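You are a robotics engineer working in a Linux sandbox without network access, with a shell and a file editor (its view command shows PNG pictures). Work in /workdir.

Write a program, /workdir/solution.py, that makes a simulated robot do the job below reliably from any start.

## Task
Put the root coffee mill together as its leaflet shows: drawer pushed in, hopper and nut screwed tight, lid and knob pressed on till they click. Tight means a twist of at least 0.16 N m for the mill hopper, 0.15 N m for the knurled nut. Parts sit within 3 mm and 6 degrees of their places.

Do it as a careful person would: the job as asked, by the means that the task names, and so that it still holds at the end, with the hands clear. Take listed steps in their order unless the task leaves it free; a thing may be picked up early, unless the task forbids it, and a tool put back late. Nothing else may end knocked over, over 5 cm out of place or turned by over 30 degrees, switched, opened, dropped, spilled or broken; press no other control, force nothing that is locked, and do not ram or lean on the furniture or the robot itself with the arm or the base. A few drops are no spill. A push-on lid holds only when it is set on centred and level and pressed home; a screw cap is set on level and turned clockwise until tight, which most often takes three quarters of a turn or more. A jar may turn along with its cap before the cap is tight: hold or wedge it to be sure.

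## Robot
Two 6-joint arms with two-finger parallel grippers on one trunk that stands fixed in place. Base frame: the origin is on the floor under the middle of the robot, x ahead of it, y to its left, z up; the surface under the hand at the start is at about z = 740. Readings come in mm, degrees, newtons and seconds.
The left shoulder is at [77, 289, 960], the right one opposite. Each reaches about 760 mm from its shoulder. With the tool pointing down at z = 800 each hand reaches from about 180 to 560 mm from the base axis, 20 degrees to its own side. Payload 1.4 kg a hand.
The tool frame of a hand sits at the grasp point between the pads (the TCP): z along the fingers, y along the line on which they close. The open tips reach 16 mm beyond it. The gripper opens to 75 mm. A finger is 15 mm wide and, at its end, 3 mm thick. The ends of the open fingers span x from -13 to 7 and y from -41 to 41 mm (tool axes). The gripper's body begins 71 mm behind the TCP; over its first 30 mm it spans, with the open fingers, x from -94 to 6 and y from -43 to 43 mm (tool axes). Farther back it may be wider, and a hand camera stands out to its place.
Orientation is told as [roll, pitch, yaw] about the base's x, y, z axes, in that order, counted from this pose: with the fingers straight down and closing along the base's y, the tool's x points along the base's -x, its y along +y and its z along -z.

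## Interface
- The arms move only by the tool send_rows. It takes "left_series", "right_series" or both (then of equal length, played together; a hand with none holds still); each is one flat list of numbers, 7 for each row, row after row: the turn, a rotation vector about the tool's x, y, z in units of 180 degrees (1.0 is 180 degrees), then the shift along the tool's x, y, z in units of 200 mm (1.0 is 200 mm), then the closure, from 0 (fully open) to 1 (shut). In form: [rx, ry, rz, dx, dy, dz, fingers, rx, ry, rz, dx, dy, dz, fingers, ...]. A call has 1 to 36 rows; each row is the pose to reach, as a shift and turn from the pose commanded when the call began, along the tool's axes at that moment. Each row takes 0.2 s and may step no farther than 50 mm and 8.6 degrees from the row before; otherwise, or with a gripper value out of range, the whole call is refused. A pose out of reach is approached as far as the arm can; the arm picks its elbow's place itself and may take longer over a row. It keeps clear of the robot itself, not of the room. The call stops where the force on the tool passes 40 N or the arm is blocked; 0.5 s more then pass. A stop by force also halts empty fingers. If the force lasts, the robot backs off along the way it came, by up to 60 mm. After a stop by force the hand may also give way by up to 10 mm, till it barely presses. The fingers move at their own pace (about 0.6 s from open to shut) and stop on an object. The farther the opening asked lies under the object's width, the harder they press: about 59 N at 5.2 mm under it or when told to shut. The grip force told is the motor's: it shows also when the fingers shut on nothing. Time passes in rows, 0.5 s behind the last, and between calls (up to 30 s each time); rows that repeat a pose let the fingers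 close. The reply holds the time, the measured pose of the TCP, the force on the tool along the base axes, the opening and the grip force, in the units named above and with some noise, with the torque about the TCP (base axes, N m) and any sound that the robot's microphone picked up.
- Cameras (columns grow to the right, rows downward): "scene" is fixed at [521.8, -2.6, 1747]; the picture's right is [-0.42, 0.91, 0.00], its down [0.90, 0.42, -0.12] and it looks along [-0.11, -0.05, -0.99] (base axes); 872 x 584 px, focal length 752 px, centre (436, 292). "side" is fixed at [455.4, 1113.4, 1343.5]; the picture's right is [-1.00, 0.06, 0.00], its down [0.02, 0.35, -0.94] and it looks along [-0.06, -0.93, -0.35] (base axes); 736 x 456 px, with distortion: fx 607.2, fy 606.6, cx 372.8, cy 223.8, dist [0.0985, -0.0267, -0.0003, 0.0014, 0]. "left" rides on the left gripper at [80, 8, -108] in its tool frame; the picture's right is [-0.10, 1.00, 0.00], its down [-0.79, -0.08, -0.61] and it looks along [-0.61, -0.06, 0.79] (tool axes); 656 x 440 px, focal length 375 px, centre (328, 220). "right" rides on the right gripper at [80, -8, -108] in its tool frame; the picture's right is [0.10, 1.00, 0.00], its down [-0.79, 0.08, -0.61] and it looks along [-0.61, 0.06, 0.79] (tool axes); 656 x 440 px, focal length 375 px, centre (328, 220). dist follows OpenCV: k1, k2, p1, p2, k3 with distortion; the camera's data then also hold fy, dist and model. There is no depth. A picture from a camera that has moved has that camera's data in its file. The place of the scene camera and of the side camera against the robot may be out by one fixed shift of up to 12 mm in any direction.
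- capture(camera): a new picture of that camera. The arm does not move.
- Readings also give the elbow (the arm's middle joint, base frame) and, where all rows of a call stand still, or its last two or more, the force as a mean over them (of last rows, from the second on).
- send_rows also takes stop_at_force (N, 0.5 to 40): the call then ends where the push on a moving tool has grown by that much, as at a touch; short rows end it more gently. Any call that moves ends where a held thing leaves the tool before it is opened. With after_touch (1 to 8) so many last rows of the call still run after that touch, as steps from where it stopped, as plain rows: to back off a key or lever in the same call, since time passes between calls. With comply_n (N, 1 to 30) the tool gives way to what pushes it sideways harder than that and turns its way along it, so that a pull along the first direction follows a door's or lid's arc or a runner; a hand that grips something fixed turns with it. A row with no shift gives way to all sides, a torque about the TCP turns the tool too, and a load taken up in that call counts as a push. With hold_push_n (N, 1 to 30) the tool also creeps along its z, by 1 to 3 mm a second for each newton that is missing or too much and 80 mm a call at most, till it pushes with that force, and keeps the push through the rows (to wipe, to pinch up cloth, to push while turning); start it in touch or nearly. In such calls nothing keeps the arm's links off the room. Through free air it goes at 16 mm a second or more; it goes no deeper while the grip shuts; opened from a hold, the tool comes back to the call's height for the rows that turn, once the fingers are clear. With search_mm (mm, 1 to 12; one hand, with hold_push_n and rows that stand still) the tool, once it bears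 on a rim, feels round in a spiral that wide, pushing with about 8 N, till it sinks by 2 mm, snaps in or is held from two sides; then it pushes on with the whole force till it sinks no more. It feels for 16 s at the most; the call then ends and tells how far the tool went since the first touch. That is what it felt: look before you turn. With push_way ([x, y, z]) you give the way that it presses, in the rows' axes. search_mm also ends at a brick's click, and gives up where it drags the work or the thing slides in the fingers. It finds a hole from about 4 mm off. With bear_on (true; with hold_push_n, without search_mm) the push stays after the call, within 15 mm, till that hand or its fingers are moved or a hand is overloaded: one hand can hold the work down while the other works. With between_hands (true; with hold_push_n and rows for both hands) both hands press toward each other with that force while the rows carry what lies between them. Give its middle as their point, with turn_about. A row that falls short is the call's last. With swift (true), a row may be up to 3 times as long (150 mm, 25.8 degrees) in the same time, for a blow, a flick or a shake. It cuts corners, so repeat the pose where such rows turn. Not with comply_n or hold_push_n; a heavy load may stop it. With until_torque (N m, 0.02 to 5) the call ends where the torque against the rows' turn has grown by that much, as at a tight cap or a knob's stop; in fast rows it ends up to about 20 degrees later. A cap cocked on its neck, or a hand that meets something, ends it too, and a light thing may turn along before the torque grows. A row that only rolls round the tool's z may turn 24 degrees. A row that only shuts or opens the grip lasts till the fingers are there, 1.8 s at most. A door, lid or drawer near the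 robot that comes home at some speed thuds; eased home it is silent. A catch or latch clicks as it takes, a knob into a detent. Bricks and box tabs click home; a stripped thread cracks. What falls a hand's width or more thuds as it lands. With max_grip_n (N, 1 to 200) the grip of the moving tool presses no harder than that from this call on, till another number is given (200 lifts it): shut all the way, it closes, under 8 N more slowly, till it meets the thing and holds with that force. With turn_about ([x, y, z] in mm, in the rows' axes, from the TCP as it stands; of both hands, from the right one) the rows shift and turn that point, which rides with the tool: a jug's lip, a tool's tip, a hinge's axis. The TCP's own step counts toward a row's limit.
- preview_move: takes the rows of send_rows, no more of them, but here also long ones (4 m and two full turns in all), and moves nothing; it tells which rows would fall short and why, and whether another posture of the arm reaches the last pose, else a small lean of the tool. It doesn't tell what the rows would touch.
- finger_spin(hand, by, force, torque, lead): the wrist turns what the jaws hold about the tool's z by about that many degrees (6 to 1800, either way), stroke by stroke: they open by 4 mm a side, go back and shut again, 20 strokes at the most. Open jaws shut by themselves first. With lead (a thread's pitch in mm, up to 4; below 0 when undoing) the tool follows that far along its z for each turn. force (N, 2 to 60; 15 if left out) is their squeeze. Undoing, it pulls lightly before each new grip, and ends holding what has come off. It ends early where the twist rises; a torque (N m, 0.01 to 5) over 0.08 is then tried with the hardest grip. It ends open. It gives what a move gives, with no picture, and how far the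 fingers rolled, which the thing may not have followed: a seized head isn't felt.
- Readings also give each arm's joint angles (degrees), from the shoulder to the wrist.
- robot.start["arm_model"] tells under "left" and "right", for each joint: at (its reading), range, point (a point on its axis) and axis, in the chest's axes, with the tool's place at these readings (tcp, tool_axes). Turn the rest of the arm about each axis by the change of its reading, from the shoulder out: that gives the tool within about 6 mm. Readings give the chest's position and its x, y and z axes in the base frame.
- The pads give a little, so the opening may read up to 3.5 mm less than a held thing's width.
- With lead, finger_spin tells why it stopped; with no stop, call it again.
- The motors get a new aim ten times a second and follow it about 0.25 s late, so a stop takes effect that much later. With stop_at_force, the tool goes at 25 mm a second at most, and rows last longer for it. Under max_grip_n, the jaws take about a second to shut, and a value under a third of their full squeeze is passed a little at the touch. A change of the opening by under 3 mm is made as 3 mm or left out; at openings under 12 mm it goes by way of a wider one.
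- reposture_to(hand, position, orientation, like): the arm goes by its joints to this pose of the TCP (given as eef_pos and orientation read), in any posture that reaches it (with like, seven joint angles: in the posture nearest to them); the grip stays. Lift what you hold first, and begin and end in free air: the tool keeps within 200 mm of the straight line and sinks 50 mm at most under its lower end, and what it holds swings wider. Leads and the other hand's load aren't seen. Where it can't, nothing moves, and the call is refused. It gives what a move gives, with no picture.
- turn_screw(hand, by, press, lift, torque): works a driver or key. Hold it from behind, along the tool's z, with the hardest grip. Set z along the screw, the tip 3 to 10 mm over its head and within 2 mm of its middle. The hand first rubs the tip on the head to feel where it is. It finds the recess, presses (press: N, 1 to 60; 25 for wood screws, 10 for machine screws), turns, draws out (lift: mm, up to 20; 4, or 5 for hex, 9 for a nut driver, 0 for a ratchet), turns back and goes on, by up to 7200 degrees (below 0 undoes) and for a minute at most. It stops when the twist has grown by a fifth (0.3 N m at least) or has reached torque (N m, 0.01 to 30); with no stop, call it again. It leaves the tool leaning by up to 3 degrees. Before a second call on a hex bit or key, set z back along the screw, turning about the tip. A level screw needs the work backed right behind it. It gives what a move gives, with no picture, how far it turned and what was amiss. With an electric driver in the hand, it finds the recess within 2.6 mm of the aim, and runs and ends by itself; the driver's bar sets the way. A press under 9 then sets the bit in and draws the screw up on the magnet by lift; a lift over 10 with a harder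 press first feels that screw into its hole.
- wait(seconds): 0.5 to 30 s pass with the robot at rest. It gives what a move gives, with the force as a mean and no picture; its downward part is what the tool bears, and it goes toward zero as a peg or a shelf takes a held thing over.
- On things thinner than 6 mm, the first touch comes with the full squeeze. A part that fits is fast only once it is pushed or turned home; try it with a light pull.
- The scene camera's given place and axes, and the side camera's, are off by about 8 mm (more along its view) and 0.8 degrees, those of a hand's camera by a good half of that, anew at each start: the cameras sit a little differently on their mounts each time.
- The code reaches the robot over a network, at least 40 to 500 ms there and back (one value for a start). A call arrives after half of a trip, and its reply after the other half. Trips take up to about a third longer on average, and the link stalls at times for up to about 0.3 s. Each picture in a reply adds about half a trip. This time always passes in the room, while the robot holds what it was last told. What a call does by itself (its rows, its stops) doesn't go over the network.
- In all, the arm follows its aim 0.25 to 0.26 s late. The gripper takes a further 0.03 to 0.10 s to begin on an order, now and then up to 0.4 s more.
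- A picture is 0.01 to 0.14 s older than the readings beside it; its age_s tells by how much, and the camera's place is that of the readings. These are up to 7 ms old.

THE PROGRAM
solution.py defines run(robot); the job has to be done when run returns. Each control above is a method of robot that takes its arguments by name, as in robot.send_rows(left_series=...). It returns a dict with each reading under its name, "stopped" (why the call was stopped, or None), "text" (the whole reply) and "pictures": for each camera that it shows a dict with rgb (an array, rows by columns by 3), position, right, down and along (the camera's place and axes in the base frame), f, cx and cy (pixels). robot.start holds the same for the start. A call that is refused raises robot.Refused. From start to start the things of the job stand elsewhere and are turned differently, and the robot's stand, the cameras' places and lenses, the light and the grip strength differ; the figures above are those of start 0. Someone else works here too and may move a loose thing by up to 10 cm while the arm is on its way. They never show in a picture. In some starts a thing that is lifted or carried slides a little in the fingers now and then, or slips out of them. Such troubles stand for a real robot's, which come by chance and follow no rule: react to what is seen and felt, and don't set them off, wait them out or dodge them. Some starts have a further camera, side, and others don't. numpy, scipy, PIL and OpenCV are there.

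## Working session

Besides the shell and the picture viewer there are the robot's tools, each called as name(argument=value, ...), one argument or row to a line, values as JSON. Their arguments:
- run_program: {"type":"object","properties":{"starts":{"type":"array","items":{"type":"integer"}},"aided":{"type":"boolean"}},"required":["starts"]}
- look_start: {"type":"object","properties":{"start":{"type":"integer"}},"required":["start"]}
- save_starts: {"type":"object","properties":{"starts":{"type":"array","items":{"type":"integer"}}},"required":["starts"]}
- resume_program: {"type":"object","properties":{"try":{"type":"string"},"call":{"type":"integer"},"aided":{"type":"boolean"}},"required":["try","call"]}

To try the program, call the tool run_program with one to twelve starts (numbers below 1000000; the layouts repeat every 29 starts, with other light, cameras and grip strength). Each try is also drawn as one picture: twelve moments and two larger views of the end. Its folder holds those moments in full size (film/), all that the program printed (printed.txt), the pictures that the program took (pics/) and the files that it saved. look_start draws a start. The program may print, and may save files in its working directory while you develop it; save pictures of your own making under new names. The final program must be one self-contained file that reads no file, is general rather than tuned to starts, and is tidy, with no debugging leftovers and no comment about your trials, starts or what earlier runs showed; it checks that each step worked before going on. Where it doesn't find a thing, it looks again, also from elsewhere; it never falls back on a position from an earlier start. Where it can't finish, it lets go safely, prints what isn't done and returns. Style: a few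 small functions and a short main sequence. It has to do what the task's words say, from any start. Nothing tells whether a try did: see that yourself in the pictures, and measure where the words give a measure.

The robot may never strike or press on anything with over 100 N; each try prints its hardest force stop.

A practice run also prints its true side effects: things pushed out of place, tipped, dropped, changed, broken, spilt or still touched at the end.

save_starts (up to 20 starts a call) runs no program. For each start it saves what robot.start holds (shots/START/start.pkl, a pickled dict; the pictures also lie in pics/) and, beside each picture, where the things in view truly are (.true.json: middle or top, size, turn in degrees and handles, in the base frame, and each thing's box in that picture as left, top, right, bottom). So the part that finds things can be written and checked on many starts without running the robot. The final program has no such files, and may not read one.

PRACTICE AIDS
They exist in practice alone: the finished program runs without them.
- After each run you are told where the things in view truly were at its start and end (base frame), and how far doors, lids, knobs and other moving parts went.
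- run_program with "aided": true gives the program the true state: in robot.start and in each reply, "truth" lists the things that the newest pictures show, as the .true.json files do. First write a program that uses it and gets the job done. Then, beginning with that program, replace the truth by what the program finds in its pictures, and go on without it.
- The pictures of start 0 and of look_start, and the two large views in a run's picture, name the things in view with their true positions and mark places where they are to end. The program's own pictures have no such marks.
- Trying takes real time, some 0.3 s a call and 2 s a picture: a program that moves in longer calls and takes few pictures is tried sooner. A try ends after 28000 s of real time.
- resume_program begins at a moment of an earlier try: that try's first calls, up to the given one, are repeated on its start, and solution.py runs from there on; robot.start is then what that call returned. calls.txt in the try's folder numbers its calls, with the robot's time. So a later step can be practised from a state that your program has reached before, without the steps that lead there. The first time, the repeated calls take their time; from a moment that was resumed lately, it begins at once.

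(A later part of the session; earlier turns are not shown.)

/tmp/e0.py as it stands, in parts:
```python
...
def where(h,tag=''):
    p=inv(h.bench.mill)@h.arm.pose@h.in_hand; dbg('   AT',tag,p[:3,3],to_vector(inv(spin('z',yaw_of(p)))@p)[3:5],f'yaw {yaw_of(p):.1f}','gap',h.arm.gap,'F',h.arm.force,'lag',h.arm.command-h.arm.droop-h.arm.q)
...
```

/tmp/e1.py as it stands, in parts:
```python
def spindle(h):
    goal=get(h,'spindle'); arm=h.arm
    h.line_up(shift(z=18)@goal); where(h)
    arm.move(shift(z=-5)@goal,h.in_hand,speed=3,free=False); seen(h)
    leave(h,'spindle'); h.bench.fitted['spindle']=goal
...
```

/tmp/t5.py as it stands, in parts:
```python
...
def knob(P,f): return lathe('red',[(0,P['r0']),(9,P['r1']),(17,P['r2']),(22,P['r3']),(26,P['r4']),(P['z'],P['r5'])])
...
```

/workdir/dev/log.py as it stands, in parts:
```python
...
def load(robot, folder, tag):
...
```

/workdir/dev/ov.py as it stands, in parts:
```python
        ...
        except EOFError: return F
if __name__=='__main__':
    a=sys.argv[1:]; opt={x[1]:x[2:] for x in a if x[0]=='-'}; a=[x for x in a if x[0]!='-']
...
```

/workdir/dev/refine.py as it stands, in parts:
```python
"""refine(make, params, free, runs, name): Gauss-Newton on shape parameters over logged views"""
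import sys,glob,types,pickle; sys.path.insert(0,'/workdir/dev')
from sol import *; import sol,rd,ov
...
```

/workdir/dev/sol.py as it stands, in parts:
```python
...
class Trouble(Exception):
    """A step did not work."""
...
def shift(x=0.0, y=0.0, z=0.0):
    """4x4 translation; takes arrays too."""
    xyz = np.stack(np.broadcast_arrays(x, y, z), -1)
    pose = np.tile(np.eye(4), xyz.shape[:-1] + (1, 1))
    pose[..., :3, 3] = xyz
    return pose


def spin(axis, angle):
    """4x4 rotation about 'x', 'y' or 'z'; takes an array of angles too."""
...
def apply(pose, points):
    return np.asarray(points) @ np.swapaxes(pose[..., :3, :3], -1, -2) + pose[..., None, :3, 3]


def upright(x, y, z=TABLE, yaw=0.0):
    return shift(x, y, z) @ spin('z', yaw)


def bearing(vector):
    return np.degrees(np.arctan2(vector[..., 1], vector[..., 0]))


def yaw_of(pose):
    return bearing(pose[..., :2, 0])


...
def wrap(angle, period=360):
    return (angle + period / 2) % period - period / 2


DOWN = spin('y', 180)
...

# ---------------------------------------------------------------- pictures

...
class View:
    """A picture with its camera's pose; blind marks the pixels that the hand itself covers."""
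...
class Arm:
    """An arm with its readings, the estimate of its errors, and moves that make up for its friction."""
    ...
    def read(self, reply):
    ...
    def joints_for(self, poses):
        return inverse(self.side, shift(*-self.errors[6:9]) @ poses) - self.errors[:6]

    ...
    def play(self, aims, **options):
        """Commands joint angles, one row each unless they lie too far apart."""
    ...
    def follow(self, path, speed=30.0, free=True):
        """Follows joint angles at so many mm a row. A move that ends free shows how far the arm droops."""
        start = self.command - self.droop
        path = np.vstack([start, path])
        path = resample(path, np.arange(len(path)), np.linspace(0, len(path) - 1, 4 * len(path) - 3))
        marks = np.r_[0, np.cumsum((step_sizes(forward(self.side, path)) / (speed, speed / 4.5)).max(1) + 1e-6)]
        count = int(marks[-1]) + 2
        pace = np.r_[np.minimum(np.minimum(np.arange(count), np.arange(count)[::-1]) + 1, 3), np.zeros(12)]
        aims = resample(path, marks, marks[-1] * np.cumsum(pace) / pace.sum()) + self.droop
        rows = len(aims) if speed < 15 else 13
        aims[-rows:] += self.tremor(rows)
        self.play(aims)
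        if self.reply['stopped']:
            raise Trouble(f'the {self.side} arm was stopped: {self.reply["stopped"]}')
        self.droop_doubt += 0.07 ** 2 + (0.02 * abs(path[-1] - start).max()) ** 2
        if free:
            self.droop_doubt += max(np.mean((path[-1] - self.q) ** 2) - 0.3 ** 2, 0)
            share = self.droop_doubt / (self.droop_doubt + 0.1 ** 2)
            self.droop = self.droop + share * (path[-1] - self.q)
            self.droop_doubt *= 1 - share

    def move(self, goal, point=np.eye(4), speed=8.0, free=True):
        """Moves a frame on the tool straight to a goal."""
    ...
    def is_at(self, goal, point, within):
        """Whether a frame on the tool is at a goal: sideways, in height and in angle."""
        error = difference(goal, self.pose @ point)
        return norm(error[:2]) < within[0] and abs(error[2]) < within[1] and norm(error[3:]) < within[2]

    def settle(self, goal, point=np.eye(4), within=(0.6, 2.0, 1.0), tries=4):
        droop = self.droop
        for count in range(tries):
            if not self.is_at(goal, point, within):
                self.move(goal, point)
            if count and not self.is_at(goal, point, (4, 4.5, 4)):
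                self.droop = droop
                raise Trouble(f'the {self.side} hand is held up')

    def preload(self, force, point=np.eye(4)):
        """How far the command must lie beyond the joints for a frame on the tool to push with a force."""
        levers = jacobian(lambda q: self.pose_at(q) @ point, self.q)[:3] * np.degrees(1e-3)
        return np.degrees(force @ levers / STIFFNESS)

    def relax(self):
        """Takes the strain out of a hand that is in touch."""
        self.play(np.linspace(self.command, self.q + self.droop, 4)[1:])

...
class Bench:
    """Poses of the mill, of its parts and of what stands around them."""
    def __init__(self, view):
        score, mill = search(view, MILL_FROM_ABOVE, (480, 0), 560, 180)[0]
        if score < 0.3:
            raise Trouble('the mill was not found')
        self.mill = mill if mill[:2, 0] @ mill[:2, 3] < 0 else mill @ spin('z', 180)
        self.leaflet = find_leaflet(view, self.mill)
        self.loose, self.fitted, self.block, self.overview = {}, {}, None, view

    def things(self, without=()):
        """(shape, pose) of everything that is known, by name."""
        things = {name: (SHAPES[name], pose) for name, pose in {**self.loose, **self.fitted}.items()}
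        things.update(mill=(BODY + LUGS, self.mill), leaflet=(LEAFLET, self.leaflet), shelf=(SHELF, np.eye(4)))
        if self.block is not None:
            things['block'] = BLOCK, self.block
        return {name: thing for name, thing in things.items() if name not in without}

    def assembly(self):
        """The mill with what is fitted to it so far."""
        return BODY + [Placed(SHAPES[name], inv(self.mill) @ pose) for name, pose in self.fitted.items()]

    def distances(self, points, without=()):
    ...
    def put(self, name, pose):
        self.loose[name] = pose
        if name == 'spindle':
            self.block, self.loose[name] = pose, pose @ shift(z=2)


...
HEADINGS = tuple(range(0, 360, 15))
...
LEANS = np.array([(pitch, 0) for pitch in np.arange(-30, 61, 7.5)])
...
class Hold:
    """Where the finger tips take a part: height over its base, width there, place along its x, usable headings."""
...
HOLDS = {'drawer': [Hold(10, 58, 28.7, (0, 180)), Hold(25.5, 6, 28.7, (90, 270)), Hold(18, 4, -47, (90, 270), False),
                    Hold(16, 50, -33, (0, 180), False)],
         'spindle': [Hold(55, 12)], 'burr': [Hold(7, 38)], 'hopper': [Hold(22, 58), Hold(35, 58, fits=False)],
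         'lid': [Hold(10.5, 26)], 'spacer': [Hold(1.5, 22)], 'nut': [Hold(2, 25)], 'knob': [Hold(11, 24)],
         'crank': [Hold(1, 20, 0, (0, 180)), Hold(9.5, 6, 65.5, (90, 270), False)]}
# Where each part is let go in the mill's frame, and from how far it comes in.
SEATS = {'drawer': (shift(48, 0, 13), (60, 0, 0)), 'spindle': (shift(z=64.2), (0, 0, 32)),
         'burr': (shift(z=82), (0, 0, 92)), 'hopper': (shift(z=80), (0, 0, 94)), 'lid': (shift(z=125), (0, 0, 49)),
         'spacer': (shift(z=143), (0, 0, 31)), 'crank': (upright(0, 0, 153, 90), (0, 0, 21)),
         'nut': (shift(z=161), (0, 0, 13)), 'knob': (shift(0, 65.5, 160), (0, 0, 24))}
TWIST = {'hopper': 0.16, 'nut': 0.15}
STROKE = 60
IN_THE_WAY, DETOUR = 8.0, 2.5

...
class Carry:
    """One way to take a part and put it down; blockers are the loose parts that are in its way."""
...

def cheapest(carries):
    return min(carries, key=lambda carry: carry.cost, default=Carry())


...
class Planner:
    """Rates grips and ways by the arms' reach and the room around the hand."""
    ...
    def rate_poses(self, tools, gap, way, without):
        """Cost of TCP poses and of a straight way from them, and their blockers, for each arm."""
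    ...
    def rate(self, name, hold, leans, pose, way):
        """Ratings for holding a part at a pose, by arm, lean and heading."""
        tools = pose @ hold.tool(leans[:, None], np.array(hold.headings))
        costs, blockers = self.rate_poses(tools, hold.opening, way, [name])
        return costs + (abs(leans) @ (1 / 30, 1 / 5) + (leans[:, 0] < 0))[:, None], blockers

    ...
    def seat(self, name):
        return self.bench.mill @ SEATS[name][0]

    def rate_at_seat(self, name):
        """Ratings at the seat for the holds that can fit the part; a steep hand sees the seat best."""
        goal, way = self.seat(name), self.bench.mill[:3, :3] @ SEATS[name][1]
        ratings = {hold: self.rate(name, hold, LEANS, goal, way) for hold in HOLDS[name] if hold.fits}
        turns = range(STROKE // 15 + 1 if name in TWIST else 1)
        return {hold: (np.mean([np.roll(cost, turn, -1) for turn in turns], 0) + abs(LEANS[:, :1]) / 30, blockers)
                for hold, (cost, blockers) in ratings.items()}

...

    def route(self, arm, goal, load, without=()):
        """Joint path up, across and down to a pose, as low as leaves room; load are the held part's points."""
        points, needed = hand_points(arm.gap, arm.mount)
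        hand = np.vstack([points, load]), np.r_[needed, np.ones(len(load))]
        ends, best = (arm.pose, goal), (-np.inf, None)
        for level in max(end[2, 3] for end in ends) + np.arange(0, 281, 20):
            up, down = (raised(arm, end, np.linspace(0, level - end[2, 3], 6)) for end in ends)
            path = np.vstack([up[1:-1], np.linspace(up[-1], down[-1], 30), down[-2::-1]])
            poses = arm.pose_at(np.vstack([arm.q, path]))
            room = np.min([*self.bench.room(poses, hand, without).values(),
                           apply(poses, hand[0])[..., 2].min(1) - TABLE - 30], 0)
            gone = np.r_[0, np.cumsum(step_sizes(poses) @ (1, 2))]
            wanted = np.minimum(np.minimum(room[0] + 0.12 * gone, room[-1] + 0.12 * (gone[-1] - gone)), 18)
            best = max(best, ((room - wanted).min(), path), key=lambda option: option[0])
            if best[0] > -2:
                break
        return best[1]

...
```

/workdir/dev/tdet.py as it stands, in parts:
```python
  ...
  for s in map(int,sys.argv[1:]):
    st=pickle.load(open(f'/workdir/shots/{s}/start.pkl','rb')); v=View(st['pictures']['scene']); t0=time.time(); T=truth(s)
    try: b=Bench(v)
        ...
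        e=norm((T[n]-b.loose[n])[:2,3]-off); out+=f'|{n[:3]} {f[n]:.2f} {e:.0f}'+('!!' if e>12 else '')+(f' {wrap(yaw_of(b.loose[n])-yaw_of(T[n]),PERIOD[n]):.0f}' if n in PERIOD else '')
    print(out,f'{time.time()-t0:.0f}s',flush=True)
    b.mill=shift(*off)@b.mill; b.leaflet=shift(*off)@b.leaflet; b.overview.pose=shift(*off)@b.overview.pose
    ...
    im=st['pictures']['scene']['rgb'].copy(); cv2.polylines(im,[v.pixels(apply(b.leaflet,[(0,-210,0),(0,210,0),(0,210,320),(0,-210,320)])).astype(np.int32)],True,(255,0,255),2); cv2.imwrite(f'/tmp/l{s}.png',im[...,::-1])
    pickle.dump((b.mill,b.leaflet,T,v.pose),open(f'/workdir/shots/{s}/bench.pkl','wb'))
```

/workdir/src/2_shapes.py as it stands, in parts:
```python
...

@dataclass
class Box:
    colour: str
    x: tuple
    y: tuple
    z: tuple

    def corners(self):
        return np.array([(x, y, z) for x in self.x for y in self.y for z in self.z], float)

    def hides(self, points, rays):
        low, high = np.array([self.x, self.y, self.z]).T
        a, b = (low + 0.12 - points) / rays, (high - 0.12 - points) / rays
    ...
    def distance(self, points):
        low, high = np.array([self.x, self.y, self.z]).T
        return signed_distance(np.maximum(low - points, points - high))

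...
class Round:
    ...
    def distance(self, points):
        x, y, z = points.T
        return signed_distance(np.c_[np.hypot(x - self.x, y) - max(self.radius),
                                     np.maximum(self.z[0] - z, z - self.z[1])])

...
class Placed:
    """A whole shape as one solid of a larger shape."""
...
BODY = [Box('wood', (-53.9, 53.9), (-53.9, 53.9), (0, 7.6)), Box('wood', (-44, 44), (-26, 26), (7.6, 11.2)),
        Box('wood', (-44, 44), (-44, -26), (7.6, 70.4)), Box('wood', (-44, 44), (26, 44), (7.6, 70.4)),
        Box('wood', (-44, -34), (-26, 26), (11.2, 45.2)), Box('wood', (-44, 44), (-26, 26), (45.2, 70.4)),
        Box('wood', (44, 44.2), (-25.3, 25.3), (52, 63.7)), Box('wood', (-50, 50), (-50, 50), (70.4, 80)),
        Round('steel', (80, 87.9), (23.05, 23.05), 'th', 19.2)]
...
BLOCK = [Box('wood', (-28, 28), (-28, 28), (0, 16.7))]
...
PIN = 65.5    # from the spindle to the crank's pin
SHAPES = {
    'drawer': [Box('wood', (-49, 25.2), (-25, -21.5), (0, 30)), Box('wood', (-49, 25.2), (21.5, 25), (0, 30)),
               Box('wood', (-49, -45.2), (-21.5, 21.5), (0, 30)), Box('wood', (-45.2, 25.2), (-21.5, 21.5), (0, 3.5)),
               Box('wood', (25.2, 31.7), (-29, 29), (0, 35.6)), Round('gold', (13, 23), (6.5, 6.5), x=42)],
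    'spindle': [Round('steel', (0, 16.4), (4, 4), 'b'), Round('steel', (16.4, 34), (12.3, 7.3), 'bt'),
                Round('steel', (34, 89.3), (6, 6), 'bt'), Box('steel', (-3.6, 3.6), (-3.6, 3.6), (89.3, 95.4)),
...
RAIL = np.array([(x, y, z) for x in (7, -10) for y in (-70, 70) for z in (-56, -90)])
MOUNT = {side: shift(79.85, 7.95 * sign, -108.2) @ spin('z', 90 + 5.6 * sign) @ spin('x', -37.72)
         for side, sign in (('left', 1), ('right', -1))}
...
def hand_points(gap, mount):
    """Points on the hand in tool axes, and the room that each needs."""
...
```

```bash
cd /workdir; cp -r src /tmp/src_v1; python3 - <<'E'
def sub(p,*pairs):
    s=open(p).read()
    for a,b in pairs:
        assert s.count(a)==1,(p,a,s.count(a)); s=s.replace(a,b)
    open(p,'w').write(s)
sub('src/2_shapes.py',("MOUNT = {side","""SHUT_HAND = [Box('dark', (-20, 7), (-7, 7), (-5, 16)), Box('dark', (-47, 7), (-16, 16), (-30, -5)),
             Box('dark', (-94, 7), (-25, 25), (-55, -30)), Box('dark', (-94, 7), (-47, 47), (-260, -55)),
             Box('dark', (7, 108), (-25, 25), (-140, -95))]
MOUNT = {side"""))
sub('src/4_arm.py',
("self.droop_doubt += 0.07 ** 2 +","self.droop_doubt += 0.06 ** 2 +"),
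("(self.droop_doubt + 0.1 ** 2)","(self.droop_doubt + 0.13 ** 2)"),
("""    def settle(self, goal, point=np.eye(4), within=(0.6, 2.0, 1.0), tries=4):
        droop = self.droop
        for count in range(tries):
            if not self.is_at(goal, point, within):
                self.move(goal, point)
            if count and not self.is_at(goal, point, (4, 4.5, 4)):
""","""    def settle(self, goal, within, point=np.eye(4), tries=3):
        droop = self.droop
        for count in range(tries):
            if not self.is_at(goal, point, within):
                self.move(goal, point)
            if count and not self.is_at(goal, point, (5, 7, 5)):
"""),
("""    def relax(self):""","""    def push(self, force, point=np.eye(4), rows=4):
        \"\"\"Pushes with a frame on the tool, from where it is, with this force.\"\"\"
        self.play(np.linspace(self.command, self.q + self.droop + self.preload(force, point), rows + 1)[1:])

    def relax(self):"""))
sub('src/5_bench.py',
("self.loose, self.fitted, self.block, self.overview = {}, {}, None, view","self.loose, self.fitted, self.block, self.guard, self.overview = {}, {}, None, None, view"),
("""            things['block'] = BLOCK, self.block
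""","""            things['block'] = BLOCK, self.block
        if self.guard is not None:
            things['guard'] = SHUT_HAND, self.guard.pose
"""),
("""    def assembly(self):
        \"\"\"The mill with what is fitted to it so far.\"\"\"
        return BODY + [Placed(SHAPES[name], inv(self.mill) @ pose) for name, pose in self.fitted.items()]
""","""    def assembly(self, names):
        \"\"\"The mill with these fitted parts as one shape.\"\"\"
        return BODY + [Placed(SHAPES[name], inv(self.mill) @ self.fitted[name]) for name in names]

    def about_axis(self, angle):
        \"\"\"A turn about the spindle.\"\"\"
        return self.mill @ spin('z', angle) @ inv(self.mill)
"""))
sub('src/6_plan.py',
("'nut': [Hold(2, 25)]","'nut': [Hold(3.5, 25)]"),
("""SEATS = {'drawer': (shift(48, 0, 13), (60, 0, 0)), 'spindle': (shift(z=64.2), (0, 0, 32)),
         'burr': (shift(z=82), (0, 0, 92)), 'hopper': (shift(z=80), (0, 0, 94)), 'lid': (shift(z=125), (0, 0, 49)),
         'spacer': (shift(z=143), (0, 0, 31)), 'crank': (upright(0, 0, 153, 90), (0, 0, 21)),
         'nut': (shift(z=161), (0, 0, 13)), 'knob': (shift(0, 65.5, 160), (0, 0, 24))}
TWIST = {'hopper': 0.16, 'nut': 0.15}
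STROKE = 60
""","""SEATS = {'drawer': (shift(48, 0, 13), (60, 0, 0)), 'spindle': (shift(z=64.2), (0, 0, 34)),
         'burr': (shift(z=82), (0, 0, 95)), 'hopper': (shift(z=80), (0, 0, 97)), 'lid': (shift(z=125), (0, 0, 53)),
         'spacer': (shift(z=142.7), (0, 0, 35)), 'crank': (upright(0, 0, 153, 90), (0, 0, 25)),
         'nut': (shift(z=161), (0, 0, 18)), 'knob': (shift(0, PIN, 160), (0, 0, 28))}
CAPS, FIRST_STROKE = ('hopper', 'nut'), 45
FINGERTIP = shift(-8, 0, 13)
"""),
("turns = range(STROKE // 15 + 1 if name in TWIST else 1)","turns = range(FIRST_STROKE // 15 + 1 if name in CAPS else 1)"),
("""def cheapest(carries):
    return min(carries, key=lambda carry: carry.cost, default=Carry())
""","""@dataclass
class Stroke:
    \"\"\"One way to turn a cap: the TCP pose in the cap's frame where a stroke begins, and its angle.\"\"\"
    cost: float
    arm: Arm
    tool: np.ndarray
    angle: float


def cheapest(options):
    return min(options, key=lambda option: option.cost, default=Carry())
"""),
("""    def route(self, arm, goal, load, without=()):""","""    def drawer_push(self):
        \"\"\"The arm and the TCP pose with which open fingertips touch the shut drawer beside its knob.\"\"\"
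        mill = self.bench.mill
        tools = np.array([mill @ upright(50.5, 0, 30, 180 + turn) @ spin('y', -pitch) @ DOWN @ inv(FINGERTIP)
                          for pitch in (35, 45, 52, 60) for turn in (0, -15, 15)])
        cost = self.rate_poses(tools, 30, 40 * mill[:3, 0], ['drawer'])[0] + np.tile((0, 3, 3), 4)
        if cost.min() == np.inf:
            raise Trouble('there is no way to push the drawer')
        arm, tool = np.unravel_index(cost.argmin(), cost.shape)
        return self.arms[arm], tools[tool]

    def rate_turning(self, name):
        \"\"\"TCP poses in a cap's frame by lean and heading, and their cost for each arm.\"\"\"
        hold, leans = HOLDS[name][0], LEANS[LEANS[:, 0] >= 0]
        return hold.tool(leans[:, None], np.array(HEADINGS)), self.rate(name, hold, leans, self.seat(name), (0, 0, 20))[0]

    def widest_stroke(self, tools, cost):
        steps = np.arange(2, 9)
        along = np.array([np.roll(cost, step, -1) for step in range(steps[-1] + 1)])
        total = np.array([(along[:step + 1].mean(0) + along[:step + 1].max(0)) / 2 + 30 / step for step in steps])
        step, arm, lean, heading = np.unravel_index(total.argmin(), total.shape)
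        return Stroke(total.min(), self.arms[arm], tools[lean, heading], 15 * steps[step])

    def stroke(self, name):
        stroke = self.widest_stroke(*self.rate_turning(name))
        if stroke.cost == np.inf:
            raise Trouble(f'there is no way to turn the {name}')
        return stroke

    def crank_stop(self):
        \"\"\"A stroke for the nut, and a pose in which the other hand's shut fingers stand in the crank's way.\"\"\"
        bench, (tools, turning) = self.bench, self.rate_turning('nut')
        place, turn, pitch = (grid.ravel() for grid in np.meshgrid(range(0, 360, 12), (-25, 0, 25), (60, 72, 84)))
        places = bench.fitted['crank'][None] @ spin('z', place)
        places[:, :3, :3] = spin('z', yaw_of(places))[:, :3, :3]
        stops = [places @ upright(60, aside, 13, 180 + turn) @ spin('y', -pitch) @ DOWN for aside in (10, -20)]
        costs = self.rate_poses(stops[0], 0, (0, 0, 30), ['crank'])[0] + abs(turn) / 15
        costs[:, abs(wrap(place + 9)) < 30] = np.inf
        points = apply(self.seat('nut') @ tools, hand_points(HOLDS['nut'][0].opening, self.arms[0].mount)[0])
        best = Stroke(np.inf, None, None, 0), None
        for other, stop in np.argwhere(costs < 6):
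            local = np.vstack([apply(inv(poses[stop]), points.reshape(-1, 3)) for poses in stops])
            room = np.min([solid.distance(local) for solid in SHUT_HAND], 0).reshape(2, *points.shape[:3]).min((0, 3))
            cost = turning + costs[other, stop] + np.where(room < 12, np.inf, 4 * np.maximum(1 - room / 30, 0))
            cost[other] = np.inf
            best = min(best, (self.widest_stroke(tools, cost), stops[0][stop]), key=lambda option: option[0].cost)
        if best[1] is None:
            raise Trouble('there is no way to hold the crank')
        return best

    def route(self, arm, goal, load, without=()):"""))
E
cat > dev/tplan.py <<'E'
"""tplan.py starts: seat plans (drawer push, strokes, crank stop) on the saved benches"""
import sys,json,time; sys.path.insert(0,'/workdir/dev')
from sol import *; import rd,pickle,types
def bench(s):
    st=pickle.load(open(f'/workdir/shots/{s}/start.pkl','rb')); mill,leaf,T,vp=pickle.load(open(f'/workdir/shots/{s}/bench.pkl','rb'))
    b=Bench.__new__(Bench); b.mill,b.leaflet,b.loose,b.fitted,b.block,b.guard,b.overview=mill,leaf,{},{},None,None,View(st['pictures']['scene'],vp)
    for n in T: b.put(n,T[n])
    r=types.SimpleNamespace(start=st); return b,Planner(b,[Arm(r,'left'),Arm(r,'right')])
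pitch=lambda T:np.degrees(np.arccos(-T[2,2]))
if __name__=='__main__':
  for s in map(int,sys.argv[1:]):
    b,P=bench(s); t0=time.time(); out=f'{s:2d} {b.mill[0,3]:.0f},{b.mill[1,3]:.0f},{yaw_of(b.mill):.0f}'
    for n in SHAPES:
        del b.loose[n]; b.fitted[n]=P.seat(n)
        try:
            if n=='drawer': a,T=P.drawer_push(); out+=f' | push {a.side[0]}{pitch(T):.0f}'
            if n in CAPS: k=P.stroke(n); out+=f' | {n} {k.arm.side[0]}{pitch(k.tool):.0f} {k.angle} c{k.cost:.1f}'
            if n=='nut':
                for turn in (0,-45):
                    b.fitted['crank']=P.seat('crank')@spin('z',turn); k,T=P.crank_stop(); q=[a for a in P.arms if a is not k.arm][0].joints_for(T)
                    out+=f' | {k.arm.side[0]}{pitch(k.tool):.0f} {k.angle} c{k.cost:.1f} B{pitch(T):.0f} at {bearing((inv(b.mill)@T)[:3,3]):.0f}'
        except Trouble as e: out+=' | '+str(e)
    print(out,f'{time.time()-t0:.0f}s',flush=True)
E
dev/build.sh; export OMP_NUM_THREADS=1; python3 dev/tplan.py $(seq 0 14) > /tmp/p1.txt & python3 dev/tplan.py $(seq 15 28) > /tmp/p2.txt; wait; cat /tmp/p1.txt /tmp/p2.txt
```

```text
 0 492,-112,135 | push l45 | hopper r15 120 c4.7 | nut r30 120 c5.5 | r30 105 c8.3 B84 at -33 | r30 105 c8.2 B84 at -30 13s
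 1 527,20,180 | push l52 | hopper l38 120 c5.4 | nut l45 120 c5.9 | r45 75 c10.5 B72 at -69 | l45 75 c10.4 B72 at 90 14s
 2 528,18,180 | push l52 | hopper l38 120 c5.4 | nut l45 120 c6.0 | r45 75 c10.5 B72 at -69 | l45 75 c10.4 B72 at 90 14s
 3 527,-148,135 | push l52 | hopper r23 120 c4.8 | nut r38 120 c5.5 | r30 105 c8.7 B84 at -33 | r30 105 c8.7 B84 at -30 12s
15 527,321,180 | push l52 | hopper l15 120 c4.6 | nut l30 120 c5.3 | l23 75 c11.0 B84 at 51 | l23 75 c9.2 B84 at 78 8s
16 494,-111,135 | push l52 | hopper r15 120 c4.7 | nut r30 120 c5.5 | r30 105 c8.3 B84 at -33 | r30 105 c8.2 B84 at -30 12s
17 427,419,180 | push l45 | hopper l0 120 c4.0 | nut l15 120 c4.6 | l0 120 c8.4 B84 at 51 | l0 120 c7.2 B84 at 78 6s
18 530,-148,135 | push l52 | hopper r23 120 c4.9 | nut r38 120 c5.5 | r30 105 c8.9 B84 at -33 | r30 105 c8.9 B84 at -30 12s
19 527,320,180 | push l52 | hopper l15 120 c4.6 | nut l30 120 c5.3 | l23 75 c11.0 B84 at 51 | l23 75 c9.2 B84 at 78 8s
20 492,-112,135 | push l52 | hopper r15 120 c4.7 | nut r30 120 c5.5 | r30 105 c8.3 B84 at -33 | r30 105 c8.2 B84 at -30 12s
21 493,-111,135 | push l52 | hopper r15 120 c4.7 | nut r30 120 c5.5 | r30 105 c8.3 B84 at -33 | r30 105 c8.2 B84 at -30 12s
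22 577,-31,180 | push r52 | hopper r60 120 c6.4 | nut r60 105 c6.9 | r60 90 c11.0 B72 at -81 | r60 105 c11.0 B84 at -90 13s
23 492,-113,135 | push l52 | hopper r15 120 c4.7 | nut r30 120 c5.5 | r30 105 c8.3 B84 at -33 | r30 105 c8.2 B84 at -30 12s
24 458,-145,135 | push r52 | hopper r8 120 c4.3 | nut r23 120 c5.0 | r30 105 c8.0 B84 at -21 | r30 120 c7.9 B84 at -30 12s
25 455,-145,135 | push l52 | hopper r8 120 c4.3 | nut r23 120 c5.0 | r30 105 c8.0 B84 at -21 | r30 120 c7.9 B84 at -30 12s
26 494,-111,135 | push l52 | hopper r15 120 c4.7 | nut r30 120 c5.5 | r30 105 c8.3 B84 at -33 | r30 105 c8.2 B84 at -30 12s
27 459,-148,135 | push l45 | hopper r8 120 c4.3 | nut r23 120 c5.0 | r30 105 c8.1 B84 at -21 | r30 120 c8.0 B84 at -30 12s
28 527,-147,135 | push l52 | hopper r23 120 c4.9 | nut r38 120 c5.5 | r30 105 c8.7 B84 at -33 | r30 105 c8.7 B84 at -30 12sTraceback (most recent call last):
  File "/workdir/dev/tplan.py", line 12, in <module>
    b,P=bench(s); t0=time.time(); out=f'{s:2d} {b.mill[0,3]:.0f},{b.mill[1,3]:.0f},{yaw_of(b.mill):.0f}'
        ~~~~~^^^
  File "/workdir/dev/tplan.py", line 5, in bench
    st=pickle.load(open(f'/workdir/shots/{s}/start.pkl','rb')); mill,leaf,T,vp=pickle.load(open(f'/workdir/shots/{s}/bench.pkl','rb'))
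                                                                                           ~~~~^^^^^^^^^^^^^^^^^^^^^^^^^^^^^^^^^^^^^^
FileNotFoundError: [Errno 2] No such file or directory: '/workdir/shots/4/bench.pkl'
```

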